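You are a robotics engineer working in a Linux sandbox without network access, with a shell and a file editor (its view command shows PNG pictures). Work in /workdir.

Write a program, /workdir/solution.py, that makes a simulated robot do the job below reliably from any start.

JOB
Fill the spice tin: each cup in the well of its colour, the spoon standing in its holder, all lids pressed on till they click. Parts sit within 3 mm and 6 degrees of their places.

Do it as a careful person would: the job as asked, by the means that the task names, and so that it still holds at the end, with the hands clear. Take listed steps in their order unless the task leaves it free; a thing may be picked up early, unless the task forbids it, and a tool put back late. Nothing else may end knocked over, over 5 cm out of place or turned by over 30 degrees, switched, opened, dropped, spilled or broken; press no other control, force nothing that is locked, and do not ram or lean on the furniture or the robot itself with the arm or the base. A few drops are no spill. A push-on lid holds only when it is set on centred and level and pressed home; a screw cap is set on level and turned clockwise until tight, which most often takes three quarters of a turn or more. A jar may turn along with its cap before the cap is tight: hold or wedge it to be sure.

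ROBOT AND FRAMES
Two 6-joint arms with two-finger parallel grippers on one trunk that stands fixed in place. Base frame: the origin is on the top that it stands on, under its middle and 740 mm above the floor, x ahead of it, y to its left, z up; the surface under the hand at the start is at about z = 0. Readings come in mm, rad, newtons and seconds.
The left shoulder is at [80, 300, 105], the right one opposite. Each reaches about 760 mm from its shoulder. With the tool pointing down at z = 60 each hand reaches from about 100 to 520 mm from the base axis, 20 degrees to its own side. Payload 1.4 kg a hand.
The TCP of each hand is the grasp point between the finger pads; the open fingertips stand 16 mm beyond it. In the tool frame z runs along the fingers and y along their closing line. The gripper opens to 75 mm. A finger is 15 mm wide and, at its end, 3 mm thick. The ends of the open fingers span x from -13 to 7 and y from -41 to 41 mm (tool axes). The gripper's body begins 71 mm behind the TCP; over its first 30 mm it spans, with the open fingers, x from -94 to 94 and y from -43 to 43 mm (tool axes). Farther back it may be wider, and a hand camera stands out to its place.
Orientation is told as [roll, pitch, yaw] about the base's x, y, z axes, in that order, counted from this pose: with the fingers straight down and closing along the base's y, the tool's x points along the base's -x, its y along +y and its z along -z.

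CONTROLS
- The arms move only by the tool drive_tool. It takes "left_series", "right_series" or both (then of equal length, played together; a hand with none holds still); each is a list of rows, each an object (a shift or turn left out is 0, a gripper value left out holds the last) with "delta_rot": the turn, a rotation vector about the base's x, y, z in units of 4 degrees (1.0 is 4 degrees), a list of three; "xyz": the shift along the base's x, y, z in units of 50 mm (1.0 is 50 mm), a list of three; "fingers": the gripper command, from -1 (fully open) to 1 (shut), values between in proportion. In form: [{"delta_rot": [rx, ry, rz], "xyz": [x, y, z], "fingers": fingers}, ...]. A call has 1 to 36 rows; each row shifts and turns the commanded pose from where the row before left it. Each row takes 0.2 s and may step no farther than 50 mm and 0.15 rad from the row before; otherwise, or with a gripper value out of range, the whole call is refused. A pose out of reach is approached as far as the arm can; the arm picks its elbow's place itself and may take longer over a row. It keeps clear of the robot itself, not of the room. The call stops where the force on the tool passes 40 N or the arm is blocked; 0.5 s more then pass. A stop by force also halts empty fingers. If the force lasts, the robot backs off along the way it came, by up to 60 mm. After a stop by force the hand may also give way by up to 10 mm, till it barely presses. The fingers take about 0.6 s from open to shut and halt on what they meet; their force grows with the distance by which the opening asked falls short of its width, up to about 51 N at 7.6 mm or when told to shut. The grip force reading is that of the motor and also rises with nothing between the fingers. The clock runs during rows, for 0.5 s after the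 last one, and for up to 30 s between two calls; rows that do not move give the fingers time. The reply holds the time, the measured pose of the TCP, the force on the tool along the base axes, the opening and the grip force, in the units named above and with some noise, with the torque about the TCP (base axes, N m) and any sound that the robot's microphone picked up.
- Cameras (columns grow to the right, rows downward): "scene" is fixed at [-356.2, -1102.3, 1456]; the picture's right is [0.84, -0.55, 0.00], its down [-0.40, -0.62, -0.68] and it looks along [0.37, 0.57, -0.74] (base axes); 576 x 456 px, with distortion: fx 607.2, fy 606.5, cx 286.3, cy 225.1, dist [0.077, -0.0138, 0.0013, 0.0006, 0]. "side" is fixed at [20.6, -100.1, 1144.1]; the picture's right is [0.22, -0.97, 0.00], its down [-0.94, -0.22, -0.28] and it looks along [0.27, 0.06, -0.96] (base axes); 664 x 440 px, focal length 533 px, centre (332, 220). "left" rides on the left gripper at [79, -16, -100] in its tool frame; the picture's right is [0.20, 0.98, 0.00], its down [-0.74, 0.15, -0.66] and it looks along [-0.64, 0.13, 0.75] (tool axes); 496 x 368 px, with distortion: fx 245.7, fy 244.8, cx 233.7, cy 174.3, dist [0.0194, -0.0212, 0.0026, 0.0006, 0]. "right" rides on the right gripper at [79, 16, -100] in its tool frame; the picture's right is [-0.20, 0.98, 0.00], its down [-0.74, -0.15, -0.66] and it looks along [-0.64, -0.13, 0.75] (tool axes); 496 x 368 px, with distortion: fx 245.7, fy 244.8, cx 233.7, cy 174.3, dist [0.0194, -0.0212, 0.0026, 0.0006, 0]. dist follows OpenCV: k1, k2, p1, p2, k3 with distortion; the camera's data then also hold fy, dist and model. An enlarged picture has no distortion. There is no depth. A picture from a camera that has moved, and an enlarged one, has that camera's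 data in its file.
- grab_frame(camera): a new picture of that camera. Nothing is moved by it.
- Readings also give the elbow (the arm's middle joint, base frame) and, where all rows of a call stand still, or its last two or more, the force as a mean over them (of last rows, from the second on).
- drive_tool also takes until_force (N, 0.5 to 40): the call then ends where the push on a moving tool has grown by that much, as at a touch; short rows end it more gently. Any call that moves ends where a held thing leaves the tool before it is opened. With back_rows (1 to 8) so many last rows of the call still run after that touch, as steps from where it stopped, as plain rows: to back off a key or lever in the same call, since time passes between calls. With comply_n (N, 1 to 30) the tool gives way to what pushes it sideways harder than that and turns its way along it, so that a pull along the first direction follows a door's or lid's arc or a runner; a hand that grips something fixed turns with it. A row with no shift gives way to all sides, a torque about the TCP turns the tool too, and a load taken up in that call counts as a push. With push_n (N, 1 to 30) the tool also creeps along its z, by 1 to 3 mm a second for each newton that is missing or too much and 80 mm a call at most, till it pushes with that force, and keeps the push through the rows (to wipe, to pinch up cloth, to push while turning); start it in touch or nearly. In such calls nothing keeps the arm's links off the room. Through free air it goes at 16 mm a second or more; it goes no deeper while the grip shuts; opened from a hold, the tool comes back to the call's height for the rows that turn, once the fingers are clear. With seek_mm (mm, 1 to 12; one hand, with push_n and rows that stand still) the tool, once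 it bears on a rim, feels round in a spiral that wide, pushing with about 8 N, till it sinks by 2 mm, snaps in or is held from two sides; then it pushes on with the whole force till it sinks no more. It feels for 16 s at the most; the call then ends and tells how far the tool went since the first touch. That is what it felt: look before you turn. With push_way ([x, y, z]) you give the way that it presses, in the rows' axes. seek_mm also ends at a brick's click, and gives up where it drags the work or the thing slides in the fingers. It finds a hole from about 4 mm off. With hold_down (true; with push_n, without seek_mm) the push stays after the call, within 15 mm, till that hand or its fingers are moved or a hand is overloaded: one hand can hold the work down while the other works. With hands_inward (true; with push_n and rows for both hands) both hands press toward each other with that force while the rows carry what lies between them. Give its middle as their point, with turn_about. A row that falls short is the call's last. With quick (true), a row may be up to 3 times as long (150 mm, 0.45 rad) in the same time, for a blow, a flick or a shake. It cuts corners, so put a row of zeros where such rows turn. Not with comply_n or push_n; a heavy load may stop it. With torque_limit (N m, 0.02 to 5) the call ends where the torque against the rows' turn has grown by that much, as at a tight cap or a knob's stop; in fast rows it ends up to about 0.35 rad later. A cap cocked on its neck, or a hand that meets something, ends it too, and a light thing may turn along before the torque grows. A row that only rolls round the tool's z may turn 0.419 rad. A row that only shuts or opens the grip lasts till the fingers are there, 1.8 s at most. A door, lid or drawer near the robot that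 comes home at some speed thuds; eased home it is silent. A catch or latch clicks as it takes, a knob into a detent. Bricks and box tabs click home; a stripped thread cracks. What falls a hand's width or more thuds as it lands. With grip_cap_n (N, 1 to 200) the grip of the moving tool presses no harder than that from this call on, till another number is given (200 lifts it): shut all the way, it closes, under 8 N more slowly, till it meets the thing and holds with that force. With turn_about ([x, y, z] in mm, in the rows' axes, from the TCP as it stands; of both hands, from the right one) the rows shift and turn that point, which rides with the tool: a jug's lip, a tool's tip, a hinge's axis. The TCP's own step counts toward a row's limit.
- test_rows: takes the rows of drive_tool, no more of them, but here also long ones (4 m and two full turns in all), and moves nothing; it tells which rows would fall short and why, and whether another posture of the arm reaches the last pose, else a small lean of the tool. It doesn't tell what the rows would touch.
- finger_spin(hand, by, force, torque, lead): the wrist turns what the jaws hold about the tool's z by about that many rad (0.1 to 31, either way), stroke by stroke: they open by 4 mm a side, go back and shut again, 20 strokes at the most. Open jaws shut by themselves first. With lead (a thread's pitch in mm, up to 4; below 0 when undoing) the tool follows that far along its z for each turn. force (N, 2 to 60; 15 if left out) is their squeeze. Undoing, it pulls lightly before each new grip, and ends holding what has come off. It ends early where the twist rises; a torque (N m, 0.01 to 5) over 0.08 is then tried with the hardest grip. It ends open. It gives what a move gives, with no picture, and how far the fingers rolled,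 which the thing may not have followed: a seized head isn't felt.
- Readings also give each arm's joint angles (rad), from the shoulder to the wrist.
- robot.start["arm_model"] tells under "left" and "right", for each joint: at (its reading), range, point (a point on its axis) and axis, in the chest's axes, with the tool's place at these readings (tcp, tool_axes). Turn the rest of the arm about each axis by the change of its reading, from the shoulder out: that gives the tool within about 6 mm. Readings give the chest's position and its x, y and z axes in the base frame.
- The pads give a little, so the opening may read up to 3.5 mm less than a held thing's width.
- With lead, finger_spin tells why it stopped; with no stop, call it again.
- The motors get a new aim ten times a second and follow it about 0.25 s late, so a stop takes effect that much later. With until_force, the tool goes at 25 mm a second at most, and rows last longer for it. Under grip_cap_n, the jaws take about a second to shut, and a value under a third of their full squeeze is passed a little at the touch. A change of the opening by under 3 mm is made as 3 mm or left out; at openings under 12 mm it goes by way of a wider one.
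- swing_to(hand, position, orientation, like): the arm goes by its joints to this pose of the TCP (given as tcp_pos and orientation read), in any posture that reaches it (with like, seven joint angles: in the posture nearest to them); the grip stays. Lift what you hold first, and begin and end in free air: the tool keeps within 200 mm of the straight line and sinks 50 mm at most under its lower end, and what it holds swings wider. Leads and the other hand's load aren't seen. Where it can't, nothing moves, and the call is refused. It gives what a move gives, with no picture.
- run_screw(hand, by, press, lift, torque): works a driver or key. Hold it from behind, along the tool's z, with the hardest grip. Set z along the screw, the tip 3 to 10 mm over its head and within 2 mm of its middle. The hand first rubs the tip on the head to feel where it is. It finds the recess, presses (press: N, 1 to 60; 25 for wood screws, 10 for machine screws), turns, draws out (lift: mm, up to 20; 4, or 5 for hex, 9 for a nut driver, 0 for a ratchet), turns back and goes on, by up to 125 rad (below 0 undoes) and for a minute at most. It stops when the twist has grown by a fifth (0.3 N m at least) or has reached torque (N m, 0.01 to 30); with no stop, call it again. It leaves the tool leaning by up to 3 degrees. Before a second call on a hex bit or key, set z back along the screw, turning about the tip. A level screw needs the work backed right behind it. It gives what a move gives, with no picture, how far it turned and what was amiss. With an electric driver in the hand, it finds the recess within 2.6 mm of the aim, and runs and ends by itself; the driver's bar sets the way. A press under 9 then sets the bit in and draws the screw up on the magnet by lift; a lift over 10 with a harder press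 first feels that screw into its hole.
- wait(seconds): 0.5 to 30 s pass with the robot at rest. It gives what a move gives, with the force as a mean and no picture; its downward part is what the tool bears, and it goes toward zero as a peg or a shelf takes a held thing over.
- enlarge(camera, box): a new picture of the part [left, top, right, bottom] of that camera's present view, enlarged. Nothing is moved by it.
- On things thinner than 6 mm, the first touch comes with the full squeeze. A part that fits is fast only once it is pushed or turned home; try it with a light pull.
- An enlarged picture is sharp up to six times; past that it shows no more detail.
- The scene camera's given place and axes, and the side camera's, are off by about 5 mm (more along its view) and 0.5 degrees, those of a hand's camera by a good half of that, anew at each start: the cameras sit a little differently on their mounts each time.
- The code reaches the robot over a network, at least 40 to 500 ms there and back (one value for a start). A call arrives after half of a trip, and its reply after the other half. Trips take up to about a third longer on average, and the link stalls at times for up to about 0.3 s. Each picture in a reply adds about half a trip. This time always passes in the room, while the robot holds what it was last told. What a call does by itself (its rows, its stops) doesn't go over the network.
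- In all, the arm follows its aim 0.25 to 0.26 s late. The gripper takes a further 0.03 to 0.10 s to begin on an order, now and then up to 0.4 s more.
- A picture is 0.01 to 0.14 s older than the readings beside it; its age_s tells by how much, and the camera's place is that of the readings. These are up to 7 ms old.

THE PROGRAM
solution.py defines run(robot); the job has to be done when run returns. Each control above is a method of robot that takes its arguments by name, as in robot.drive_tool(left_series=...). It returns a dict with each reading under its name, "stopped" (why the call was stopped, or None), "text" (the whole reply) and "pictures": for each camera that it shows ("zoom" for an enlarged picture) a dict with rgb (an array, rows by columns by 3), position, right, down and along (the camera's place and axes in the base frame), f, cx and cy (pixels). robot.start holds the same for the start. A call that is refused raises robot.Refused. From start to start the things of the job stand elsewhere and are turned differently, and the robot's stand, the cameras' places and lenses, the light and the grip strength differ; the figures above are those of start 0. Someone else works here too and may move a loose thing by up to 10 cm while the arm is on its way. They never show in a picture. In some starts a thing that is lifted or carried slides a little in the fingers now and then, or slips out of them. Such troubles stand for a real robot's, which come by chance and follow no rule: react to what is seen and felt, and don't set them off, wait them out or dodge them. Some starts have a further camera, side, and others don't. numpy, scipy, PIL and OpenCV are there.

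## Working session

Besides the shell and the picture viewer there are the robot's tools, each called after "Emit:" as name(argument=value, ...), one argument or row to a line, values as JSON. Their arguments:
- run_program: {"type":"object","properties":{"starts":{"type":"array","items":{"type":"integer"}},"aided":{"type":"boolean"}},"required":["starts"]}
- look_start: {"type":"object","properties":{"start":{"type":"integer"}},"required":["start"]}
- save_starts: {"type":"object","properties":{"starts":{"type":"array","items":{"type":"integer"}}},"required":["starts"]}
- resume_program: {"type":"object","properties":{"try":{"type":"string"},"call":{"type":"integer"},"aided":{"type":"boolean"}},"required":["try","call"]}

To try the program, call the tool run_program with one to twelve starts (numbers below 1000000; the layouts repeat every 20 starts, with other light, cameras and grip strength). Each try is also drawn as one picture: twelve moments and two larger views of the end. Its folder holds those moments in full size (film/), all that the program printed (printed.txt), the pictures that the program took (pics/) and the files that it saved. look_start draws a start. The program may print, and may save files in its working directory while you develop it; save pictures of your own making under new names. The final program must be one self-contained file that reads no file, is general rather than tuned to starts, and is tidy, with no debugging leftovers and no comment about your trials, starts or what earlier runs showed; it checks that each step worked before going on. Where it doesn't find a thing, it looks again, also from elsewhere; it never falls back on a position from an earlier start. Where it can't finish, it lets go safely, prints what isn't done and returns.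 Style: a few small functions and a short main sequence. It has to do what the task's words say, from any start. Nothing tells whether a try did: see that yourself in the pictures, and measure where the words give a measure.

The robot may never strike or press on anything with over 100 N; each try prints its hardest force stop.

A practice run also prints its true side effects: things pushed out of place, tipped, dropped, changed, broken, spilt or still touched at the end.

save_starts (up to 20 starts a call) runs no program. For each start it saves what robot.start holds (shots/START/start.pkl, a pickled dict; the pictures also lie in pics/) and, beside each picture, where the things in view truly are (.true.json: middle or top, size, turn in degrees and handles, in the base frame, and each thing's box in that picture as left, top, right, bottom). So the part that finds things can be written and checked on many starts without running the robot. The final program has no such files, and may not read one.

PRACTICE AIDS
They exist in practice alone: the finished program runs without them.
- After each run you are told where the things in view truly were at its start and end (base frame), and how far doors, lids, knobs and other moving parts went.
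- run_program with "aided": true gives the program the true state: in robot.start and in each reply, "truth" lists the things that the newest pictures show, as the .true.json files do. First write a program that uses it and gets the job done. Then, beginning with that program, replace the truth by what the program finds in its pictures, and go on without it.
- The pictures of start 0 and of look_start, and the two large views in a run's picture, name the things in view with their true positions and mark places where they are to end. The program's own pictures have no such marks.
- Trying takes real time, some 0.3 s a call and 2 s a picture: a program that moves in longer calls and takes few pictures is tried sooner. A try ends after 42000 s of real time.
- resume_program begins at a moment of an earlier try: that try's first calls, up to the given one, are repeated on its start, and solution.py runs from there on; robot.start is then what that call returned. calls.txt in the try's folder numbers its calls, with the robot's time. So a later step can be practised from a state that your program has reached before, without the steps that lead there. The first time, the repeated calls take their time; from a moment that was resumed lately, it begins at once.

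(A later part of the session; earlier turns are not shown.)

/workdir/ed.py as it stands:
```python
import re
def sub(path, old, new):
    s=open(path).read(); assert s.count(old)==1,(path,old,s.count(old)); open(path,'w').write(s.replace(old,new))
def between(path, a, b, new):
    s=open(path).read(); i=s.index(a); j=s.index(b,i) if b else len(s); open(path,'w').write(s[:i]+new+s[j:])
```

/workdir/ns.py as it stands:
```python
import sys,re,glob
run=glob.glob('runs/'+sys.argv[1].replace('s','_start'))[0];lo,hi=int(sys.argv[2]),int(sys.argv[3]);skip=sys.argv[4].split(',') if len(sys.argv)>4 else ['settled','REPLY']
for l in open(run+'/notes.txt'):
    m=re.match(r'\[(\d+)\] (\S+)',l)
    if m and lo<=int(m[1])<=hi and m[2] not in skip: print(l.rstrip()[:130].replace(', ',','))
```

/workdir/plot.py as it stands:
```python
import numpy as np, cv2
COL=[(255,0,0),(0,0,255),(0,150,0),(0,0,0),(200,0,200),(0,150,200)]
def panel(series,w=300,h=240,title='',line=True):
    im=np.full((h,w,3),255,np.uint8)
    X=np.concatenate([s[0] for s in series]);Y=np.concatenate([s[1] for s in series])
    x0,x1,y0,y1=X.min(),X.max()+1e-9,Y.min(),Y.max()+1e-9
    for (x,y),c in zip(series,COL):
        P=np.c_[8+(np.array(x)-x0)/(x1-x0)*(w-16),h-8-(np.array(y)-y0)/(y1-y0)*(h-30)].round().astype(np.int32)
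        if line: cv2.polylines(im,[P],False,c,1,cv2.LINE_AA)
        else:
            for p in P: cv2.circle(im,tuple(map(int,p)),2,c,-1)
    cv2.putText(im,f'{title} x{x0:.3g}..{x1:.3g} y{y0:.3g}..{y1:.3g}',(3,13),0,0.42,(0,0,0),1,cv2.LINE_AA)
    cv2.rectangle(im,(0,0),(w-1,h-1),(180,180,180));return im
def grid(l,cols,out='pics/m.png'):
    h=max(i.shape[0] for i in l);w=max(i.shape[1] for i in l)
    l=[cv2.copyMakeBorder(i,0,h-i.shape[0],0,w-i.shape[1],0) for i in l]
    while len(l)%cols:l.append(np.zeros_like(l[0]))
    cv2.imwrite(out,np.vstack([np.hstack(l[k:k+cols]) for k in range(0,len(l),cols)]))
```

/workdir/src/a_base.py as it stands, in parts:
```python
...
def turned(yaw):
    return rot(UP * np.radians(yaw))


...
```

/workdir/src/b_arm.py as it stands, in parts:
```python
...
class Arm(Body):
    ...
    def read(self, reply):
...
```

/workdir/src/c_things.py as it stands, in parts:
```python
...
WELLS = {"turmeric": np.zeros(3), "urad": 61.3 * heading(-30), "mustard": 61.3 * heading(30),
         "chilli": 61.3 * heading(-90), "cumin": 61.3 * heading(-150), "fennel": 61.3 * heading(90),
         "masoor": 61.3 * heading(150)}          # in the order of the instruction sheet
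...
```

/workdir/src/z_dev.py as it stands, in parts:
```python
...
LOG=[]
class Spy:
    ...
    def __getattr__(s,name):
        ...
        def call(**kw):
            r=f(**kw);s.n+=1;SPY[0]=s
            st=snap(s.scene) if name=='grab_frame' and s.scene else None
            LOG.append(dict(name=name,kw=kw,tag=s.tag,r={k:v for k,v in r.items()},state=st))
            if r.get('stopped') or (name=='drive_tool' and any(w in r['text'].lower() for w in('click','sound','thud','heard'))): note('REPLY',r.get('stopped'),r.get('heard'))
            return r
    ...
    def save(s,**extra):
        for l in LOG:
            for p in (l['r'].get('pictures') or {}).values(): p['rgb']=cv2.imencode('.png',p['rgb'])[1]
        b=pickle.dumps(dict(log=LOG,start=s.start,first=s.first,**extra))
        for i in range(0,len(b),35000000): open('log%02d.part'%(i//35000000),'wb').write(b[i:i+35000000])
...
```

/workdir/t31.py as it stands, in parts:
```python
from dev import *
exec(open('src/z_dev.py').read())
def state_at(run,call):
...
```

Emit:
run_program(
  starts=[120,121,122,123,124,125,126,127,128,129,130,131],
  aided=true,
)

```text
start 120: the program ran to its end; ended at 1489 s after 906 calls; force stops 0; side effects: none; picture: runs/040_start120/film.png
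truly, at the start (base frame, mm): round spice tin middle [377.0, -86.0, 25.0], turned -84.0 degrees; little brass spoon middle [447.0, 369.0, 30.0], turned -90.0 degrees; mustard cup middle [237.0, 94.0, 25.0], turned -90.0 degrees; masoor cup middle [237.0, 186.0, 25.0], turned -90.0 degrees; turmeric cup middle [238.0, 278.0, 25.0], turned -90.0 degrees; fennel cup middle [239.0, 370.0, 25.0], turned -90.0 degrees; cumin cup middle [341.0, 94.0, 25.0], turned -90.0 degrees; chilli cup middle [341.0, 186.0, 25.0], turned -90.0 degrees; urad cup middle [342.0, 278.0, 25.0], turned -90.0 degrees; clear cup lid middle [343.0, 370.0, 16.0], turned -90.0 degrees; clear cup lid middle [445.0, 93.0, 16.0], turned -90.0 degrees; clear cup lid middle [445.0, 185.0, 16.0], turned -90.0 degrees; clear cup lid middle [446.0, 277.0, 16.0], turned -90.0 degrees; clear cup lid middle [221.0, -308.0, 16.0], turned -84.0 degrees; clear cup lid middle [324.0, -297.0, 16.0], turned -84.0 degrees; clear cup lid middle [427.0, -285.0, 16.0], turned -84.0 degrees
truly, at the end (base frame, mm): round spice tin middle [378.0, -87.0, 25.0], turned -85.0 degrees; little brass spoon middle [461.0, -80.0, 38.0], turned -31.0 degrees; mustard cup middle [428.0, -51.0, 25.0], turned -105.0 degrees; masoor cup middle [323.0, -61.0, 25.0], turned 141.0 degrees; turmeric cup middle [377.0, -87.0, 25.0], turned 159.0 degrees; fennel cup middle [374.0, -26.0, 25.0], turned -150.0 degrees; cumin cup middle [328.0, -122.0, 25.0], turned -119.0 degrees; chilli cup middle [382.0, -147.0, 25.0], turned -133.0 degrees; urad cup middle [434.0, -113.0, 25.0], turned 140.0 degrees; clear cup lid middle [374.0, -26.0, 53.0], turned 161.0 degrees; clear cup lid middle [428.0, -51.0, 53.0], turned -165.0 degrees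; clear cup lid middle [382.0, -147.0, 53.0], turned 175.0 degrees; clear cup lid middle [328.0, -122.0, 53.0], turned 169.0 degrees; clear cup lid middle [323.0, -61.0, 53.0], turned -21.0 degrees; clear cup lid middle [377.0, -87.0, 53.0], turned -50.0 degrees; clear cup lid middle [434.0, -113.0, 53.0], turned -50.0 degrees
[906] END []

start 121: the program ran to its end; ended at 1316 s after 738 calls; force stops 0; side effects: none; picture: runs/040_start121/film.png
truly, at the start (base frame, mm): round spice tin middle [345.0, -199.0, 25.0], turned -89.0 degrees; little brass spoon middle [412.0, 263.0, 30.0], turned -89.0 degrees; mustard cup middle [207.0, -16.0, 25.0], turned -89.0 degrees; masoor cup middle [206.0, 76.0, 25.0], turned -89.0 degrees; turmeric cup middle [205.0, 168.0, 25.0], turned -89.0 degrees; fennel cup middle [203.0, 260.0, 25.0], turned -89.0 degrees; cumin cup middle [311.0, -14.0, 25.0], turned -89.0 degrees; chilli cup middle [310.0, 78.0, 25.0], turned -89.0 degrees; urad cup middle [309.0, 170.0, 25.0], turned -89.0 degrees; clear cup lid middle [307.0, 262.0, 16.0], turned -89.0 degrees; clear cup lid middle [415.0, -13.0, 16.0], turned -89.0 degrees; clear cup lid middle [414.0, 79.0, 16.0], turned -89.0 degrees; clear cup lid middle [413.0, 171.0, 16.0], turned -89.0 degrees; clear cup lid middle [197.0, -387.0, 16.0], turned -92.0 degrees; clear cup lid middle [301.0, -391.0, 16.0], turned -92.0 degrees; clear cup lid middle [405.0, -394.0, 16.0], turned -92.0 degrees
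truly, at the end (base frame, mm): round spice tin middle [346.0, -200.0, 25.0], turned -90.0 degrees; little brass spoon middle [427.0, -199.0, 38.0], turned -35.0 degrees; mustard cup middle [399.0, -168.0, 25.0], turned -106.0 degrees; masoor cup middle [293.0, -169.0, 25.0], turned 171.0 degrees; turmeric cup middle [346.0, -200.0, 25.0], turned -142.0 degrees; fennel cup middle [346.0, -139.0, 25.0], turned -122.0 degrees; cumin cup middle [292.0, -231.0, 25.0], turned -127.0 degrees; chilli cup middle [345.0, -261.0, 25.0], turned -77.0 degrees; urad cup middle [398.0, -230.0, 25.0], turned -165.0 degrees; clear cup lid middle [346.0, -139.0, 53.0], turned -180.0 degrees; clear cup lid middle [399.0, -168.0, 53.0], turned -109.0 degrees; clear cup lid middle [345.0, -261.0, 53.0], turned -179.0 degrees; clear cup lid middle [292.0, -231.0, 53.0], turned -178.0 degrees; clear cup lid middle [293.0, -169.0, 53.0], turned -13.0 degrees; clear cup lid middle [346.0, -200.0, 53.0], turned -54.0 degrees; clear cup lid middle [398.0, -230.0, 53.0], turned -64.0 degrees
[738] END []

start 122: the program ran to its end; ended at 1938 s after 995 calls; force stops 0; side effects: none; picture: runs/040_start122/film.png
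truly, at the start (base frame, mm): round spice tin middle [393.0, -106.0, 25.0], turned -80.0 degrees; little brass spoon middle [450.0, 373.0, 30.0], turned -88.0 degrees; mustard cup middle [252.0, 90.0, 25.0], turned -88.0 degrees; masoor cup middle [248.0, 182.0, 25.0], turned -88.0 degrees; turmeric cup middle [245.0, 274.0, 25.0], turned -88.0 degrees; fennel cup middle [241.0, 366.0, 25.0], turned -88.0 degrees; cumin cup middle [356.0, 94.0, 25.0], turned -88.0 degrees; chilli cup middle [352.0, 186.0, 25.0], turned -88.0 degrees; urad cup middle [349.0, 278.0, 25.0], turned -88.0 degrees; clear cup lid middle [345.0, 369.0, 16.0], turned -88.0 degrees; clear cup lid middle [460.0, 98.0, 16.0], turned -88.0 degrees; clear cup lid middle [456.0, 189.0, 16.0], turned -88.0 degrees; clear cup lid middle [453.0, 281.0, 16.0], turned -88.0 degrees; clear cup lid middle [247.0, -294.0, 16.0], turned -92.0 degrees; clear cup lid middle [351.0, -297.0, 16.0], turned -92.0 degrees; clear cup lid middle [455.0, -300.0, 16.0], turned -92.0 degrees
truly, at the end (base frame, mm): round spice tin middle [393.0, -106.0, 25.0], turned -80.0 degrees; little brass spoon middle [473.0, -92.0, 38.0], turned -29.0 degrees; mustard cup middle [440.0, -68.0, 25.0], turned -94.0 degrees; masoor cup middle [336.0, -86.0, 25.0], turned 145.0 degrees; turmeric cup middle [394.0, -107.0, 25.0], turned 168.0 degrees; fennel cup middle [382.0, -47.0, 25.0], turned -127.0 degrees; cumin cup middle [348.0, -145.0, 25.0], turned 142.0 degrees; chilli cup middle [403.0, -166.0, 25.0], turned -82.0 degrees; urad cup middle [450.0, -128.0, 25.0], turned 139.0 degrees; clear cup lid middle [382.0, -47.0, 53.0], turned 158.0 degrees; clear cup lid middle [440.0, -68.0, 53.0], turned -167.0 degrees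; clear cup lid middle [403.0, -166.0, 53.0], turned 170.0 degrees; clear cup lid middle [348.0, -145.0, 53.0], turned 164.0 degrees; clear cup lid middle [336.0, -86.0, 53.0], turned -50.0 degrees; clear cup lid middle [394.0, -107.0, 53.0], turned -62.0 degrees; clear cup lid middle [450.0, -128.0, 53.0], turned -70.0 degrees
[284] TROUBLE the chilli cup: stopped in row 7 (left hand): the held thing left the tool; the commanded pose is now the measured one
[995] END []

start 123: the program ran to its end; ended at 1293 s after 848 calls; force stops 0; side effects: none; picture: runs/040_start123/film.png
truly, at the start (base frame, mm): round spice tin middle [388.0, -107.0, 25.0], turned -91.0 degrees; little brass spoon middle [445.0, 349.0, 30.0], turned -89.0 degrees; mustard cup middle [240.0, 71.0, 25.0], turned -89.0 degrees; masoor cup middle [239.0, 163.0, 25.0], turned -89.0 degrees; turmeric cup middle [238.0, 255.0, 25.0], turned -89.0 degrees; fennel cup middle [237.0, 347.0, 25.0], turned -89.0 degrees; cumin cup middle [344.0, 72.0, 25.0], turned -89.0 degrees; chilli cup middle [343.0, 164.0, 25.0], turned -89.0 degrees; urad cup middle [342.0, 256.0, 25.0], turned -89.0 degrees; clear cup lid middle [341.0, 348.0, 16.0], turned -89.0 degrees; clear cup lid middle [448.0, 73.0, 16.0], turned -89.0 degrees; clear cup lid middle [447.0, 165.0, 16.0], turned -89.0 degrees; clear cup lid middle [446.0, 257.0, 16.0], turned -89.0 degrees; clear cup lid middle [251.0, -276.0, 16.0], turned -90.0 degrees; clear cup lid middle [355.0, -277.0, 16.0], turned -90.0 degrees; clear cup lid middle [459.0, -277.0, 16.0], turned -90.0 degrees
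truly, at the end (base frame, mm): round spice tin middle [389.0, -107.0, 25.0], turned -91.0 degrees; little brass spoon middle [472.0, -107.0, 38.0], turned -38.0 degrees; mustard cup middle [443.0, -76.0, 25.0], turned -105.0 degrees; masoor cup middle [336.0, -76.0, 25.0], turned 170.0 degrees; turmeric cup middle [389.0, -107.0, 25.0], turned 170.0 degrees; fennel cup middle [391.0, -45.0, 25.0], turned -143.0 degrees; cumin cup middle [335.0, -137.0, 25.0], turned -130.0 degrees; chilli cup middle [388.0, -169.0, 25.0], turned -128.0 degrees; urad cup middle [441.0, -137.0, 25.0], turned 119.0 degrees; clear cup lid middle [391.0, -45.0, 53.0], turned 164.0 degrees; clear cup lid middle [443.0, -76.0, 53.0], turned -168.0 degrees; clear cup lid middle [388.0, -169.0, 53.0], turned 177.0 degrees; clear cup lid middle [335.0, -137.0, 53.0], turned 172.0 degrees; clear cup lid middle [336.0, -76.0, 53.0], turned -50.0 degrees; clear cup lid middle [389.0, -107.0, 53.0], turned -64.0 degrees; clear cup lid middle [441.0, -137.0, 53.0], turned -71.0 degrees
[383] TROUBLE the fennel cup: the fennel is not to be seen
[848] END []

start 124: the program ran to its end; ended at 1677 s after 840 calls; force stops 0; side effects: none; picture: runs/040_start124/film.png
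truly, at the start (base frame, mm): round spice tin middle [361.0, -272.0, 25.0], turned -89.0 degrees; little brass spoon middle [447.0, 208.0, 30.0], turned -88.0 degrees; mustard cup middle [250.0, -76.0, 25.0], turned -88.0 degrees; masoor cup middle [246.0, 16.0, 25.0], turned -88.0 degrees; turmeric cup middle [242.0, 108.0, 25.0], turned -88.0 degrees; fennel cup middle [239.0, 200.0, 25.0], turned -88.0 degrees; cumin cup middle [354.0, -72.0, 25.0], turned -88.0 degrees; chilli cup middle [350.0, 20.0, 25.0], turned -88.0 degrees; urad cup middle [346.0, 112.0, 25.0], turned -88.0 degrees; clear cup lid middle [343.0, 204.0, 16.0], turned -88.0 degrees; clear cup lid middle [458.0, -68.0, 16.0], turned -88.0 degrees; clear cup lid middle [450.0, 116.0, 16.0], turned -88.0 degrees; clear cup lid middle [240.0, -447.0, 16.0], turned -89.0 degrees; clear cup lid middle [344.0, -445.0, 16.0], turned -89.0 degrees; clear cup lid middle [448.0, -442.0, 16.0], turned -89.0 degrees; big window lid middle [346.0, -620.0, 30.0], turned -89.0 degrees
truly, at the end (base frame, mm): round spice tin middle [363.0, -272.0, 25.0], turned -89.0 degrees; little brass spoon middle [444.0, -271.0, 38.0], turned 178.0 degrees; mustard cup middle [417.0, -240.0, 25.0], turned -85.0 degrees; masoor cup middle [310.0, -241.0, 25.0], turned -176.0 degrees; turmeric cup middle [363.0, -272.0, 25.0], turned -149.0 degrees; fennel cup middle [364.0, -211.0, 25.0], turned -61.0 degrees; cumin cup middle [311.0, -304.0, 25.0], turned -113.0 degrees; chilli cup middle [364.0, -333.0, 25.0], turned -64.0 degrees; urad cup middle [416.0, -302.0, 25.0], turned 176.0 degrees; clear cup lid middle [311.0, -304.0, 53.0], turned 171.0 degrees; clear cup lid middle [417.0, -240.0, 53.0], turned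 -113.0 degrees; clear cup lid middle [364.0, -333.0, 53.0], turned -174.0 degrees; clear cup lid middle [364.0, -211.0, 53.0], turned -162.0 degrees; clear cup lid middle [310.0, -241.0, 53.0], turned -33.0 degrees; clear cup lid middle [363.0, -272.0, 53.0], turned -57.0 degrees; clear cup lid middle [416.0, -302.0, 53.0], turned -70.0 degrees
[840] END []

start 125: the program ran to its end; ended at 1326 s after 891 calls; force stops 0; side effects: none; picture: runs/040_start125/film.png
truly, at the start (base frame, mm): round spice tin middle [378.0, -204.0, 25.0], turned -92.0 degrees; little brass spoon middle [468.0, 253.0, 30.0], turned -90.0 degrees; mustard cup middle [260.0, -23.0, 25.0], turned -90.0 degrees; masoor cup middle [260.0, 69.0, 25.0], turned -90.0 degrees; turmeric cup middle [260.0, 161.0, 25.0], turned -90.0 degrees; fennel cup middle [260.0, 253.0, 25.0], turned -90.0 degrees; cumin cup middle [364.0, -23.0, 25.0], turned -90.0 degrees; chilli cup middle [364.0, 69.0, 25.0], turned -90.0 degrees; urad cup middle [364.0, 161.0, 25.0], turned -90.0 degrees; clear cup lid middle [364.0, 253.0, 16.0], turned -90.0 degrees; clear cup lid middle [468.0, -23.0, 16.0], turned -90.0 degrees; clear cup lid middle [468.0, 69.0, 16.0], turned -90.0 degrees; clear cup lid middle [468.0, 161.0, 16.0], turned -90.0 degrees; clear cup lid middle [244.0, -387.0, 16.0], turned -87.0 degrees; clear cup lid middle [347.0, -382.0, 16.0], turned -87.0 degrees; clear cup lid middle [451.0, -377.0, 16.0], turned -87.0 degrees
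truly, at the end (base frame, mm): round spice tin middle [383.0, -204.0, 25.0], turned -93.0 degrees; little brass spoon middle [464.0, -208.0, 38.0], turned -82.0 degrees; mustard cup middle [437.0, -176.0, 25.0], turned -101.0 degrees; masoor cup middle [331.0, -170.0, 25.0], turned 176.0 degrees; turmeric cup middle [382.0, -204.0, 25.0], turned -86.0 degrees; fennel cup middle [387.0, -143.0, 25.0], turned -86.0 degrees; cumin cup middle [328.0, -233.0, 25.0], turned -123.0 degrees; chilli cup middle [380.0, -266.0, 25.0], turned -72.0 degrees; urad cup middle [434.0, -238.0, 25.0], turned -109.0 degrees; clear cup lid middle [328.0, -233.0, 53.0], turned -176.0 degrees; clear cup lid middle [437.0, -176.0, 53.0], turned -142.0 degrees; clear cup lid middle [380.0, -266.0, 53.0], turned -164.0 degrees; clear cup lid middle [387.0, -143.0, 53.0], turned -156.0 degrees; clear cup lid middle [331.0, -170.0, 53.0], turned -41.0 degrees; clear cup lid middle [382.0, -204.0, 53.0], turned -56.0 degrees; clear cup lid middle [434.0, -238.0, 53.0], turned -67.0 degrees
[146] TROUBLE the spoon: stopped in row 13 (left hand): the held thing left the tool; the commanded pose is now the measured one
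[237] TROUBLE the urad cup: stopped in row 6 (left hand): the held thing left the tool; the commanded pose is now the measured one
[251] TROUBLE the urad cup: stopped in row 10 (left hand): the held thing left the tool; the commanded pose is now the measured one
[891] END []

start 126: the program did not end by itself; ended at 1333 s after 666 calls; force stops 0; side effects: none; picture: runs/040_start126/film.png
truly, at the start (base frame, mm): round spice tin middle [384.0, -300.0, 25.0], turned -88.0 degrees; little brass spoon middle [439.0, 176.0, 30.0], turned -87.0 degrees; mustard cup middle [245.0, -111.0, 25.0], turned -87.0 degrees; masoor cup middle [240.0, -19.0, 25.0], turned -87.0 degrees; turmeric cup middle [236.0, 73.0, 25.0], turned -87.0 degrees; fennel cup middle [231.0, 165.0, 25.0], turned -87.0 degrees; cumin cup middle [349.0, -105.0, 25.0], turned -87.0 degrees; chilli cup middle [344.0, -14.0, 25.0], turned -87.0 degrees; urad cup middle [339.0, 78.0, 25.0], turned -87.0 degrees; clear cup lid middle [335.0, 170.0, 16.0], turned -87.0 degrees; clear cup lid middle [453.0, -100.0, 16.0], turned -87.0 degrees; clear cup lid middle [448.0, -8.0, 16.0], turned -87.0 degrees; clear cup lid middle [443.0, 84.0, 16.0], turned -87.0 degrees; clear cup lid middle [243.0, -489.0, 16.0], turned -90.0 degrees; clear cup lid middle [347.0, -488.0, 16.0], turned -90.0 degrees; clear cup lid middle [451.0, -488.0, 16.0], turned -90.0 degrees
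truly, at the end (base frame, mm): round spice tin middle [386.0, -300.0, 25.0], turned -89.0 degrees; little brass spoon middle [469.0, -300.0, 38.0], turned -171.0 degrees; mustard cup middle [437.0, -269.0, 25.0], turned -79.0 degrees; masoor cup middle [332.0, -270.0, 25.0], turned -178.0 degrees; turmeric cup middle [386.0, -300.0, 25.0], turned -155.0 degrees; fennel cup middle [385.0, -238.0, 25.0], turned 144.0 degrees; cumin cup middle [333.0, -332.0, 25.0], turned -106.0 degrees; chilli cup middle [389.0, -362.0, 25.0], turned -62.0 degrees; urad cup middle [439.0, -330.0, 25.0], turned -146.0 degrees; clear cup lid middle [333.0, -332.0, 53.0], turned 166.0 degrees; clear cup lid middle [439.0, -330.0, 53.0], turned -116.0 degrees; clear cup lid middle [389.0, -362.0, 53.0], turned -136.0 degrees; clear cup lid middle [444.0, 84.0, 16.0], turned -87.0 degrees; clear cup lid middle [243.0, -489.0, 16.0], turned -90.0 degrees; clear cup lid middle [386.0, -300.0, 53.0], turned -53.0 degrees; clear cup lid middle [437.0, -269.0, 53.0], turned -58.0 degrees

start 127: the program ran to its end; ended at 1688 s after 955 calls; force stops 0; side effects: none; picture: runs/040_start127/film.png
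truly, at the start (base frame, mm): round spice tin middle [332.0, -100.0, 25.0], turned -90.0 degrees; little brass spoon middle [408.0, 353.0, 30.0], turned -94.0 degrees; mustard cup middle [182.0, 93.0, 25.0], turned -94.0 degrees; masoor cup middle [188.0, 184.0, 25.0], turned -94.0 degrees; turmeric cup middle [194.0, 276.0, 25.0], turned -94.0 degrees; fennel cup middle [201.0, 368.0, 25.0], turned -94.0 degrees; cumin cup middle [285.0, 85.0, 25.0], turned -94.0 degrees; chilli cup middle [292.0, 177.0, 25.0], turned -94.0 degrees; urad cup middle [298.0, 269.0, 25.0], turned -94.0 degrees; clear cup lid middle [304.0, 361.0, 16.0], turned -94.0 degrees; clear cup lid middle [389.0, 78.0, 16.0], turned -94.0 degrees; clear cup lid middle [395.0, 170.0, 16.0], turned -94.0 degrees; clear cup lid middle [402.0, 262.0, 16.0], turned -94.0 degrees; clear cup lid middle [206.0, -277.0, 16.0], turned -94.0 degrees; clear cup lid middle [310.0, -285.0, 16.0], turned -94.0 degrees; clear cup lid middle [414.0, -293.0, 16.0], turned -94.0 degrees
truly, at the end (base frame, mm): round spice tin middle [333.0, -100.0, 25.0], turned -90.0 degrees; little brass spoon middle [416.0, -99.0, 38.0], turned -38.0 degrees; mustard cup middle [385.0, -70.0, 25.0], turned -120.0 degrees; masoor cup middle [280.0, -69.0, 25.0], turned 133.0 degrees; turmeric cup middle [333.0, -100.0, 25.0], turned 151.0 degrees; fennel cup middle [333.0, -38.0, 25.0], turned -168.0 degrees; cumin cup middle [280.0, -131.0, 25.0], turned -141.0 degrees; chilli cup middle [332.0, -161.0, 25.0], turned -134.0 degrees; urad cup middle [386.0, -131.0, 25.0], turned 85.0 degrees; clear cup lid middle [280.0, -69.0, 53.0], turned 154.0 degrees; clear cup lid middle [332.0, -161.0, 53.0], turned -170.0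 degrees; clear cup lid middle [280.0, -131.0, 53.0], turned -173.0 degrees; clear cup lid middle [333.0, -38.0, 53.0], turned 179.0 degrees; clear cup lid middle [333.0, -100.0, 53.0], turned -40.0 degrees; clear cup lid middle [386.0, -131.0, 53.0], turned -72.0 degrees; clear cup lid middle [385.0, -70.0, 53.0], turned -60.0 degrees
[207] TROUBLE the urad cup: stopped in row 6 (right hand): the held thing left the tool; the commanded pose is now the measured one
[955] END []

start 128: the program ran to its end; ended at 1502 s after 958 calls; force stops 0; side effects: none; picture: runs/040_start128/film.png
truly, at the start (base frame, mm): round spice tin middle [406.0, -83.0, 25.0], turned -88.0 degrees; little brass spoon middle [449.0, 377.0, 30.0], turned -88.0 degrees; mustard cup middle [252.0, 93.0, 25.0], turned -88.0 degrees; masoor cup middle [248.0, 185.0, 25.0], turned -88.0 degrees; turmeric cup middle [245.0, 277.0, 25.0], turned -88.0 degrees; fennel cup middle [241.0, 369.0, 25.0], turned -88.0 degrees; cumin cup middle [356.0, 97.0, 25.0], turned -88.0 degrees; chilli cup middle [352.0, 189.0, 25.0], turned -88.0 degrees; urad cup middle [348.0, 281.0, 25.0], turned -88.0 degrees; clear cup lid middle [345.0, 373.0, 16.0], turned -88.0 degrees; clear cup lid middle [460.0, 102.0, 16.0], turned -88.0 degrees; clear cup lid middle [456.0, 193.0, 16.0], turned -88.0 degrees; clear cup lid middle [452.0, 285.0, 16.0], turned -88.0 degrees; clear cup lid middle [246.0, -291.0, 16.0], turned -90.0 degrees; clear cup lid middle [350.0, -292.0, 16.0], turned -90.0 degrees; clear cup lid middle [454.0, -293.0, 16.0], turned -90.0 degrees
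truly, at the end (base frame, mm): round spice tin middle [408.0, -83.0, 25.0], turned -89.0 degrees; little brass spoon middle [490.0, -80.0, 38.0], turned -24.0 degrees; mustard cup middle [460.0, -51.0, 25.0], turned -102.0 degrees; masoor cup middle [355.0, -53.0, 25.0], turned 142.0 degrees; turmeric cup middle [408.0, -84.0, 25.0], turned 161.0 degrees; fennel cup middle [406.0, -23.0, 25.0], turned -145.0 degrees; cumin cup middle [355.0, -116.0, 25.0], turned -127.0 degrees; chilli cup middle [409.0, -144.0, 25.0], turned -133.0 degrees; urad cup middle [462.0, -111.0, 25.0], turned 121.0 degrees; clear cup lid middle [355.0, -53.0, 53.0], turned 160.0 degrees; clear cup lid middle [409.0, -144.0, 53.0], turned -175.0 degrees; clear cup lid middle [355.0, -116.0, 53.0], turned -178.0 degrees; clear cup lid middle [406.0, -23.0, 53.0], turned 175.0 degrees; clear cup lid middle [408.0, -84.0, 53.0], turned -54.0 degrees; clear cup lid middle [462.0, -111.0, 53.0], turned -66.0 degrees; clear cup lid middle [460.0, -51.0, 53.0], turned -60.0 degrees
[194] TROUBLE the urad cup: the urad is not to be seen
[958] END []

start 129: the program ran to its end; ended at 1540 s after 870 calls; force stops 0; side effects: none; picture: runs/040_start129/film.png
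truly, at the start (base frame, mm): round spice tin middle [404.0, -248.0, 25.0], turned -88.0 degrees; little brass spoon middle [464.0, 210.0, 30.0], turned -92.0 degrees; mustard cup middle [243.0, -56.0, 25.0], turned -92.0 degrees; masoor cup middle [247.0, 36.0, 25.0], turned -92.0 degrees; turmeric cup middle [251.0, 127.0, 25.0], turned -92.0 degrees; fennel cup middle [255.0, 219.0, 25.0], turned -92.0 degrees; cumin cup middle [347.0, -61.0, 25.0], turned -92.0 degrees; chilli cup middle [351.0, 31.0, 25.0], turned -92.0 degrees; urad cup middle [355.0, 123.0, 25.0], turned -92.0 degrees; clear cup lid middle [359.0, 215.0, 16.0], turned -92.0 degrees; clear cup lid middle [451.0, -65.0, 16.0], turned -92.0 degrees; clear cup lid middle [455.0, 27.0, 16.0], turned -92.0 degrees; clear cup lid middle [459.0, 118.0, 16.0], turned -92.0 degrees; clear cup lid middle [260.0, -425.0, 16.0], turned -90.0 degrees; clear cup lid middle [364.0, -425.0, 16.0], turned -90.0 degrees; clear cup lid middle [468.0, -425.0, 16.0], turned -90.0 degrees
truly, at the end (base frame, mm): round spice tin middle [412.0, -247.0, 25.0], turned -88.0 degrees; little brass spoon middle [492.0, -244.0, 38.0], turned -176.0 degrees; mustard cup middle [463.0, -214.0, 25.0], turned -98.0 degrees; masoor cup middle [357.0, -218.0, 25.0], turned -178.0 degrees; turmeric cup middle [411.0, -246.0, 25.0], turned -148.0 degrees; fennel cup middle [408.0, -186.0, 25.0], turned 109.0 degrees; cumin cup middle [360.0, -279.0, 25.0], turned -121.0 degrees; chilli cup middle [413.0, -308.0, 25.0], turned -58.0 degrees; urad cup middle [465.0, -275.0, 25.0], turned -170.0 degrees; clear cup lid middle [408.0, -186.0, 53.0], turned -173.0 degrees; clear cup lid middle [463.0, -214.0, 53.0], turned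 -112.0 degrees; clear cup lid middle [413.0, -308.0, 53.0], turned -172.0 degrees; clear cup lid middle [360.0, -279.0, 53.0], turned -179.0 degrees; clear cup lid middle [357.0, -218.0, 53.0], turned -44.0 degrees; clear cup lid middle [411.0, -246.0, 53.0], turned -63.0 degrees; clear cup lid middle [465.0, -275.0, 53.0], turned -69.0 degrees
[870] END []

start 130: the program ran to its end; ended at 1085 s after 646 calls; force stops 0; side effects: none; picture: runs/040_start130/film.png
truly, at the start (base frame, mm): round spice tin middle [312.0, -303.0, 25.0], turned -87.0 degrees; little brass spoon middle [418.0, 153.0, 30.0], turned -90.0 degrees; mustard cup middle [210.0, -123.0, 25.0], turned -90.0 degrees; masoor cup middle [210.0, -31.0, 25.0], turned -90.0 degrees; turmeric cup middle [210.0, 61.0, 25.0], turned -90.0 degrees; fennel cup middle [210.0, 153.0, 25.0], turned -90.0 degrees; cumin cup middle [314.0, -123.0, 25.0], turned -90.0 degrees; chilli cup middle [314.0, -31.0, 25.0], turned -90.0 degrees; urad cup middle [314.0, 61.0, 25.0], turned -90.0 degrees; clear cup lid middle [314.0, 153.0, 16.0], turned -90.0 degrees; clear cup lid middle [418.0, -123.0, 16.0], turned -90.0 degrees; clear cup lid middle [418.0, -31.0, 16.0], turned -90.0 degrees; clear cup lid middle [418.0, 61.0, 16.0], turned -90.0 degrees; clear cup lid middle [210.0, -475.0, 16.0], turned -90.0 degrees; clear cup lid middle [314.0, -475.0, 16.0], turned -90.0 degrees; clear cup lid middle [418.0, -475.0, 16.0], turned -90.0 degrees
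truly, at the end (base frame, mm): round spice tin middle [314.0, -304.0, 25.0], turned -88.0 degrees; little brass spoon middle [395.0, -300.0, 38.0], turned 176.0 degrees; mustard cup middle [365.0, -271.0, 25.0], turned -91.0 degrees; masoor cup middle [259.0, -276.0, 25.0], turned 177.0 degrees; turmeric cup middle [313.0, -304.0, 25.0], turned -163.0 degrees; fennel cup middle [312.0, -242.0, 25.0], turned 125.0 degrees; cumin cup middle [263.0, -337.0, 25.0], turned -115.0 degrees; chilli cup middle [316.0, -365.0, 25.0], turned -65.0 degrees; urad cup middle [367.0, -333.0, 25.0], turned -146.0 degrees; clear cup lid middle [312.0, -242.0, 53.0], turned -180.0 degrees; clear cup lid middle [367.0, -333.0, 53.0], turned -123.0 degrees; clear cup lid middle [316.0, -365.0, 53.0], turned -146.0 degrees; clear cup lid middle [263.0, -337.0, 53.0], turned -174.0 degrees; clear cup lid middle [259.0, -276.0, 53.0], turned -43.0 degrees; clear cup lid middle [313.0, -304.0, 53.0], turned -51.0 degrees; clear cup lid middle [365.0, -271.0, 53.0], turned -53.0 degrees
[646] END []

start 131: the program ran to its end; ended at 2116 s after 1272 calls; force stops 2, the hardest at 47 N; side effects: none; picture: runs/040_start131/film.png
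truly, at the start (base frame, mm): round spice tin middle [400.0, -115.0, 25.0], turned -98.0 degrees; mustard cup middle [252.0, 89.0, 25.0], turned -88.0 degrees; masoor cup middle [249.0, 181.0, 25.0], turned -88.0 degrees; turmeric cup middle [246.0, 273.0, 25.0], turned -88.0 degrees; fennel cup middle [243.0, 365.0, 25.0], turned -88.0 degrees; cumin cup middle [355.0, 92.0, 25.0], turned -88.0 degrees; chilli cup middle [353.0, 184.0, 25.0], turned -88.0 degrees; urad cup middle [350.0, 276.0, 25.0], turned -88.0 degrees; clear cup lid middle [347.0, 368.0, 16.0], turned -88.0 degrees; clear cup lid middle [459.0, 95.0, 16.0], turned -88.0 degrees; clear cup lid middle [457.0, 187.0, 16.0], turned -88.0 degrees; clear cup lid middle [454.0, 279.0, 16.0], turned -88.0 degrees; clear cup lid middle [239.0, -297.0, 16.0], turned -90.0 degrees; clear cup lid middle [343.0, -297.0, 16.0], turned -90.0 degrees; clear cup lid middle [447.0, -297.0, 16.0], turned -90.0 degrees; big window lid middle [341.0, -472.0, 30.0], turned -90.0 degrees
truly, at the end (base frame, mm): round spice tin middle [390.0, -125.0, 25.0], turned -98.0 degrees; little brass spoon middle [472.0, -136.0, 38.0], turned -36.0 degrees; mustard cup middle [448.0, -102.0, 25.0], turned -111.0 degrees; masoor cup middle [342.0, -87.0, 25.0], turned 42.0 degrees; turmeric cup middle [391.0, -125.0, 25.0], turned 164.0 degrees; fennel cup middle [399.0, -64.0, 25.0], turned -146.0 degrees; cumin cup middle [334.0, -147.0, 25.0], turned -128.0 degrees; chilli cup middle [383.0, -186.0, 25.0], turned -142.0 degrees; urad cup middle [439.0, -162.0, 25.0], turned 135.0 degrees; clear cup lid middle [236.0, -34.0, 12.0], turned -169.0 degrees; clear cup lid middle [383.0, -186.0, 53.0], turned -176.0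 degrees; clear cup lid middle [334.0, -147.0, 53.0], turned 179.0 degrees; clear cup lid middle [158.0, -89.0, 12.0], turned -161.0 degrees; clear cup lid middle [391.0, -125.0, 53.0], turned -47.0 degrees; clear cup lid middle [439.0, -162.0, 53.0], turned -72.0 degrees; clear cup lid middle [448.0, -102.0, 53.0], turned -62.0 degrees
[437] TROUBLE the masoor cup: stopped in row 10 (right hand): the held thing left the tool; the commanded pose is now the measured one
[859] TROUBLE the lid of the fennel cup: the lid does not go in
[943] TROUBLE the lid of the fennel cup: the right hand does not get to [444. -44.  80.]
[948] TROUBLE recovering: stopped in row 1 (right hand): the force on the tool passed its limit at 47 N (the readings are from after the stop); the co
[1053] TROUBLE the lid of the fennel cup: the right hand cannot reach [458. -46.  77.]
[1125] TROUBLE the lid of the fennel cup: the right hand cannot reach [451. -54.  77.]
[1199] TROUBLE the lid of the fennel cup: stopped in row 10 (right hand): the force on the tool passed its limit at 40 N (the readings are from after 
[1262] TROUBLE the lid of the fennel cup: the right hand cannot reach [449. -53.  78.]
[1272] END ['the lid of the fennel cup']
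```

```bash
cd /workdir; uptime; free -m; ls -la runs/040_start126 | head -20; tail -5 runs/040_start126/calls.txt; tail -c 600 runs/040_start126/printed.txt; tail -8 runs/040_start126/notes.txt; for s in 124 125 126 127 128; do stat -c '%y %n' runs/040_start$s/solution.py runs/040_start$s/film.png; done; dmesg 2>/dev/null | tail -3; df -h /workdir | tail -1; echo; python ns.py 040s131 425 480 | cut -c1-170
```

```text
 02:52:12 up  5:37,  0 users,  load average: 0.27, 0.59, 1.80
               total        used        free      shared  buff/cache   available
Mem:            3984         343        3260          13         638        3641
Swap:              0           0           0
total 1476
drwxr-xr-x   4 agent agent    4096 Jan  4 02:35 .
drwxr-xr-x 141 agent agent    4096 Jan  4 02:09 ..
-rw-r--r--   1 agent agent   14920 Jan  1  1970 calls.txt
drwxr-xr-x   2 agent agent    4096 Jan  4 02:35 film
-rw-r--r--   1 agent agent 1370691 Jan  1  1970 film.png
-rw-r--r--   1 agent agent   11484 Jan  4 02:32 notes.txt
drwxr-xr-x   2 agent agent   20480 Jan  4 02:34 pics
-rw-r--r--   1 agent agent       0 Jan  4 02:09 printed.txt
-rw-r--r--   1 agent agent   77687 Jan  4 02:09 solution.py
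662 1324.4 s drive_tool
663 1327.3 s drive_tool
664 1331.6 s drive_tool
665 1332.1 s grab_frame
666 1333.0 s enlarge
[650] mouth [1.2, -1.4, 9.5] [0.1, 0.6] TRUE [-51.6, -33.1] z50 t2
[652] settled [0.6, 0.1, 9.1]
[654] mouth [0.3, 0.2, 9.2] [-0.4, 0.3] TRUE [-53.6, -31.1] z50 t2
[657] sunk [-0.4, 0.6, 0.7] [0.2, -0.1] [-0.3, -0.4, 4.8] TRUE [-53.6, -31.1] z41 t2
[660] REPLY None snap
[660] press 10 [0.7, -0.8, 18.7] [317.1, -346.5, 65.7]
[662] DONE the lid of the cumin cup
[662] relay lid [437.8, 77.8, 4.0] [235.0, -29.0, 4.0] 10 left
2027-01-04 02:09:06.440462925 +0000 runs/040_start124/solution.py
1970-01-01 00:00:00.000000000 +0000 runs/040_start124/film.png
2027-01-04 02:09:23.726376579 +0000 runs/040_start125/solution.py
1970-01-01 00:00:00.000000000 +0000 runs/040_start125/film.png
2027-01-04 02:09:27.138645530 +0000 runs/040_start126/solution.py
1970-01-01 00:00:00.000000000 +0000 runs/040_start126/film.png
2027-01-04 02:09:07.748330151 +0000 runs/040_start127/solution.py
1970-01-01 00:00:00.000000000 +0000 runs/040_start127/film.png
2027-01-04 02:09:27.750971418 +0000 runs/040_start128/solution.py
1970-01-01 00:00:00.000000000 +0000 runs/040_start128/film.png
/dev/vda        252G   14G   68G  17% /

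[425] hover masoor [-5.1,-7.0,0.0] 10 [-0.0,-0.0,-2.4]
[428] over masoor [-2.2,-0.7,17.3] -2.2
[432] over masoor [0.9,0.2,18.6] -2.2
[433] down [-0.5,0.2,-1.2]
[436] gripped 54.8 [-0.6,-0.0,-2.1] [-0.1,0.1,0.0]
[437] TROUBLE the masoor cup: stopped in row 10 (right hand): the held thing left the tool; the commanded pose is now the measured
[439] fetch masoor [119.5,-41.9,4.0] 10
[442] hover masoor [-1.4,4.9,-0.0] 10 [-0.0,-0.0,0.1]
[445] over masoor [-0.1,0.4,15.9] 0.8
[446] down [-0.1,-0.0,1.0]
[449] gripped 55.1 [-0.6,0.3,0.3] [-0.1,-0.1,0.0]
[451] lifted [-0.4,0.8,0.6] [-0.2,-0.2,0.0]
[454] top [-2.4,0.1,74.4] [2.0,-1.9]
[461] mouth [2.1,-2.2,11.9] [0.1,0.2] TRUE [-50.2,29.5] z15 t0
[465] mouth [-0.8,-0.1,12.6] [-0.1,0.0] TRUE [-53.5,31.0] z16 t0
[468] sunk [-1.5,-0.2,0.6] [0.3,0.2] [-0.5,-0.2,2.0] TRUE [-54.5,30.9] z4 t0
[472] seated masoor [-0.0,0.9,0.4] 0.1 TRUE [-52.7,32.2] z4 t0
[472] DONE the masoor cup
[472] fetch lid [239.0,-296.1,4.0] 10
[475] hover lid [-0.2,-0.9,0.0] 10 [-0.0,-0.0,-0.3]
[478] over lid [1.1,1.1,13.9] -2.2
[479] down [-0.4,0.4,-3.0]
```

```bash
cd /workdir && python - <<'E'
from ed import *
sub('src/z_dev.py',"r={k:v for k,v in r.items()},state=st))","r={k:({c:dict(p,rgb=cv2.imencode('.png',p['rgb'])[1]) for c,p in v.items()} if k=='pictures' and v else v) for k,v in r.items()},state=st))")
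sub('src/z_dev.py','''        for l in LOG:
            for p in (l['r'].get('pictures') or {}).values(): p['rgb']=cv2.imencode('.png',p['rgb'])[1]
''','')
E
cat > t33.py <<'E'
# seated cup estimate vs truth while its lid is being set on
from dev import *
import re
out=[]
for run in sorted(glob.glob('runs/040_*')+glob.glob('runs/035_*')):
    P=sorted(glob.glob(run+'/log??.part'))
    if not P: continue
    L=pickle.loads(b''.join(open(p,'rb').read() for p in P))['log'];N=open(run+'/notes.txt').read().splitlines()
    k=-1;first=None;names=list(WELLS)
    def est(call,name):
        st=next(l['state'] for l in L[call:] if l['state']);return [t[1][:2] for t in st['things'] if t[0]==name and isinstance(t[3],int)][0]-WELLS[name][:2]
    for n in N:
        c=int(re.match(r'\[(\d+)',n)[1])
        if 'DONE the masoor' in n or 'DONE the lid' in n: k+=1;j=0
        if not 0<=k<7: continue
        if 'lifted' in n: first=est(c,names[k])
        if '] mouth' in n:
            T=[l['r']['truth'] for l in L[c-2:c] if 'truth' in l['r']][0]
            tin=[t for t in T if t['name']=='round spice tin'];cup=[t for t in T if t['name'].startswith(names[k])]
            if tin and cup:
                tr=((np.array(cup[0]['centre'])-tin[0]['centre'])@turned(tin[0]['yaw']+90))[:2]-WELLS[names[k]][:2];j+=1
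                try: out.append(np.r_[tr,est(c,names[k]),first,j,int(run.split('start')[1]),k])
                except StopIteration: pass
out=np.array(out);np.save('/tmp/cups.npy',out);out=out[(out[:,7]!=131)|(out[:,8]!=5)]
for lab,m in(('first',out[:,6]==1),('later',out[:,6]>2)):
    o=out[m];print(lab,len(o))
    for name,e in(('nominal',0*o[:,:2]),('tracked',o[:,2:4]),('half',o[:,2:4]/2),('frozen',o[:,4:6]),('frozen/2',o[:,4:6]/2)):
        r=np.linalg.norm(e-o[:,:2],axis=1);print('  ',name,np.sqrt((r**2).mean()).round(2),np.percentile(r,[50,90,99]))
E
python t33.py; sed -n '/^def fit(/,/^def /p' src/d_sight.py
```

```text
first 131
   nominal 1.14 [1.   1.63 2.39]
   tracked 1.13 [0.85 1.82 2.58]
   half 0.95 [0.77 1.38 1.96]
   frozen 1.17 [0.88 1.86 2.78]
   frozen/2 0.96 [0.79 1.4  2.07]
later 56
   nominal 1.24 [1.04 1.64 2.06]
   tracked 1.23 [1.01 1.87 2.4 ]
   half 1.05 [0.89 1.65 1.83]
   frozen 1.17 [0.87 2.01 2.17]
   frozen/2 0.99 [0.76 1.55 1.73]
def fit(views, things, freedom, screens=(), blurs=(3, 2.2, 1.6, 1.2, 0.9, 0.7, 0.5, 0.4, 0.4)):
    """Move bodies till the things' edges match the views; tell for each thing how much of it and its load matches.

    `freedom` gives, for each body that may move, how unsure its turn and its place are."""
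    sure = np.concatenate([1 / (np.r_[np.radians(turn), shift] + 1e-5) ** 2 for turn, shift in freedom.values()])
    moved, support = np.zeros(len(sure)), {}
    for blur in blurs:
        normal, pull = np.diag(sure), -sure * moved
        support = {thing: np.zeros(2) for thing in things}
        for view, thing in itertools.product(views, things):
            points, ways = open_edges(view, thing, screens)
            if len(points) < 3:
                continue
            errors, weights, across = edge_errors(view, points, ways, blur)
            for carrier in filter(thing.rides_on, things):
                support[carrier] += weights.sum(), len(points)
            rows = np.hstack([(int(thing.rides_on(body)) - view.rides_on(body)) * leverage(body, points, across)
                              for body in freedom])
            weights = weights / (0.5 + blur) ** 2
            normal += rows.T @ (weights[:, None] * rows)
            pull += rows.T @ (weights * errors)
        step = np.linalg.solve(normal, pull)
        moved += step
        for body, change in zip(freedom, step.reshape(-1, 6)):
            body.axes, body.place = rot(change[:3]) @ body.axes, body.place + change[3:]
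    return {thing: matched / max(count, 25) for thing, (matched, count) in support.items()}


def poses(bodies):
```

```bash
cd /workdir && python - <<'E'
from ed import *
sub('t33.py',"int(run.split('start')[1]),k])","int(run.split('start')[1]),k,json.loads(re.findall(r'\\[.*?\\]',n)[1])[:2],json.loads(re.findall(r'\\[.*?\\]',n)[3])-WELLS[names[k]][:2]])")
sub('t33.py',"except StopIteration","except (StopIteration,IndexError)")
sub('t33.py',"r=np.linalg.norm(e-o[:,:2],axis=1);","r=np.linalg.norm(o[:,9:11]+o[:,2:4]-e-(o[:,11:13]-o[:,:2]),axis=1);r=r[r<20];")
E
python t33.py
```

```text
first 131
   nominal 1.5 [1.28 2.19 3.1 ]
   tracked 0.83 [0.62 1.19 2.06]
   half 1.04 [0.84 1.58 2.16]
   frozen 1.11 [0.88 1.7  2.6 ]
   frozen/2 1.15 [0.94 1.71 2.46]
later 56
   nominal 1.42 [1.15 2.19 3.07]
   tracked 0.82 [0.65 1.17 1.99]
   half 0.95 [0.88 1.44 1.84]
   frozen 1.24 [0.93 2.05 2.37]
   frozen/2 1.14 [0.91 1.85 2.13]
```

```bash
cd /workdir && cat why.py
```

```text
# why.py scale RUN:call ...   replay looks, print supports, overlay -> pics/m.jpg
from show import *
import dev
out=[];F=dev.fit
def spy(views,things,*a,**k):
    s=F(views,things,*a,**k);print('   ',' '.join('%s %.2f%s'%(t.name[:4],v,t.pose()[0][:2].round().astype(int).tolist() if t.parent is None else '') for t,v in s.items()));spy.things=list(things);spy.views=views;return s
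dev.fit=spy
for arg in sys.argv[2:]:
    run,want=arg.split(':');run=glob.glob('/workdir/runs/'+run.replace('s','_start'))[0].split('/')[-1]
    for n,make in looks(run):
        if str(n) in want.split(','):
            S,a,V=make();print(run,n,a.side,a.place.round());seen=S.look(a,focus(S,a,V))
            print('   ->',np.degrees(rotvec(a.skew)),a.shift)
            for im in [overlay(v,spy.things,float(sys.argv[1]),others=S.things) for v in spy.views[-1:]]: cv2.putText(im,str(n),(5,18),0,.6,(0,0,255),2);out.append(im)
grid(out,3,'pics/m.jpg')
```

```bash
cd /workdir && cat show.py; python why.py 1.3 040s131:805,825,847 | cut -c1-170 | head -12
```

```text
from dev import *
exec(open("/workdir/src/z_dev.py").read())
def looks(run):
    """replay each look: yields call number, scene, arm, views (state restored to before the look)"""
    d=load(f'/workdir/runs/{run}');S=Scene(Fake(d['start']));A={'left':S.left,'right':S.right};L=d['log']
    if not any('gain' in (l['state'] or {}) for l in L):
        for s,a in A.items():
            P=[l['r']['pictures'][s] for l in L if l['name']=='grab_frame' and l['kw']['camera']==s][:5]
            if P: balance(a,[View(a,p) for p in P])
    for i,l in enumerate(L):
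        r=l['r']
        if 'left_tcp_pos' in r:
            for a in A.values(): a.read(r)
        if l['name']=='grab_frame' and l['state']:
            def make(l=l,i=i):
                restore(S,l['state']);a=A[l['kw']['camera']];V=[View(a,l['r']['pictures'][a.side])]
                if i+1<len(L) and L[i+1]['name']=='enlarge': V.append(View(a,L[i+1]['r']['pictures']['zoom']))
                S.frame=lambda a:V[0];S.close_up=lambda v,p:V[1:]
                return S,a,V
            yield i+1+d.get('first',0),make
def focus(S,a,V):
    if len(V)<2: return None
    if len(S.packed())<2 and S.tin and np.ptp(V[1].pixels(S.tin.corners(0)),axis=0).max()<600 and V[1].shows(S.tin.world(UP*30)[None])[0]: return S.tin
    if a.held: return a.held
    return min([t for t in S.things if t.shape is not TIN],key=lambda t:np.linalg.norm(V[1].pixels(t.world(UP*t.shape.height/2))-np.array(V[1].size)/2))
if __name__=='__main__':
    out=[];want=[int(x) for x in sys.argv[4:]]
    for n,make in looks(sys.argv[1]):
        if n in want:
            S,a,V=make();seen=S.look(a,focus(S,a,V))
            print(n,a.place,np.degrees(rotvec(a.skew)),a.shift,[(t.name,t.pose()[0].round(1).tolist()) for t in seen])
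            for v in V:
                im=overlay(v,seen,float(sys.argv[3]),others=S.things);cv2.putText(im,str(n),(5,18),0,.6,(0,0,255),2);out.append(im)
    grid(out,int(sys.argv[2]),'pics/m.jpg')
040_start131 805 right [409. -53.  79.]
    tin 0.75[400, -112] must 0.78 chil 0.78 cumi 0.07 lid 0.07 lid 0.76 lid 0.75 lid 0.74 turm 0.77 fenn 0.66 urad 0.72 spoo 0.65 lid 0.58 maso 0.78 lid 0.78
   -> [-1.21  1.37 -2.56] [-0.  -0.  -0.3]
040_start131 825 right [412. -51.  80.]
    tin 0.74[400, -111] spoo 0.42[494, -129] must 0.77 chil 0.79 cumi 0.00 lid 0.00 lid 0.76 lid 0.71 lid 0.73 turm 0.77 fenn 0.63 urad 0.70 spoo 0.65 lid 0.52 maso 0.79 
   -> [-1.16  1.62 -2.55] [-0.   -0.   -1.14]
040_start131 847 right [417. -49.  79.]
    tin 0.72[401, -111] must 0.77 chil 0.81 cumi 0.00 lid 0.00 lid 0.73 lid 0.74 lid 0.72 turm 0.75 fenn 0.53 urad 0.74 spoo 0.65 lid 0.44 maso 0.82 lid 0.76
   -> [-1.18  1.59 -2.55] [-0.   -0.   -1.03]
```

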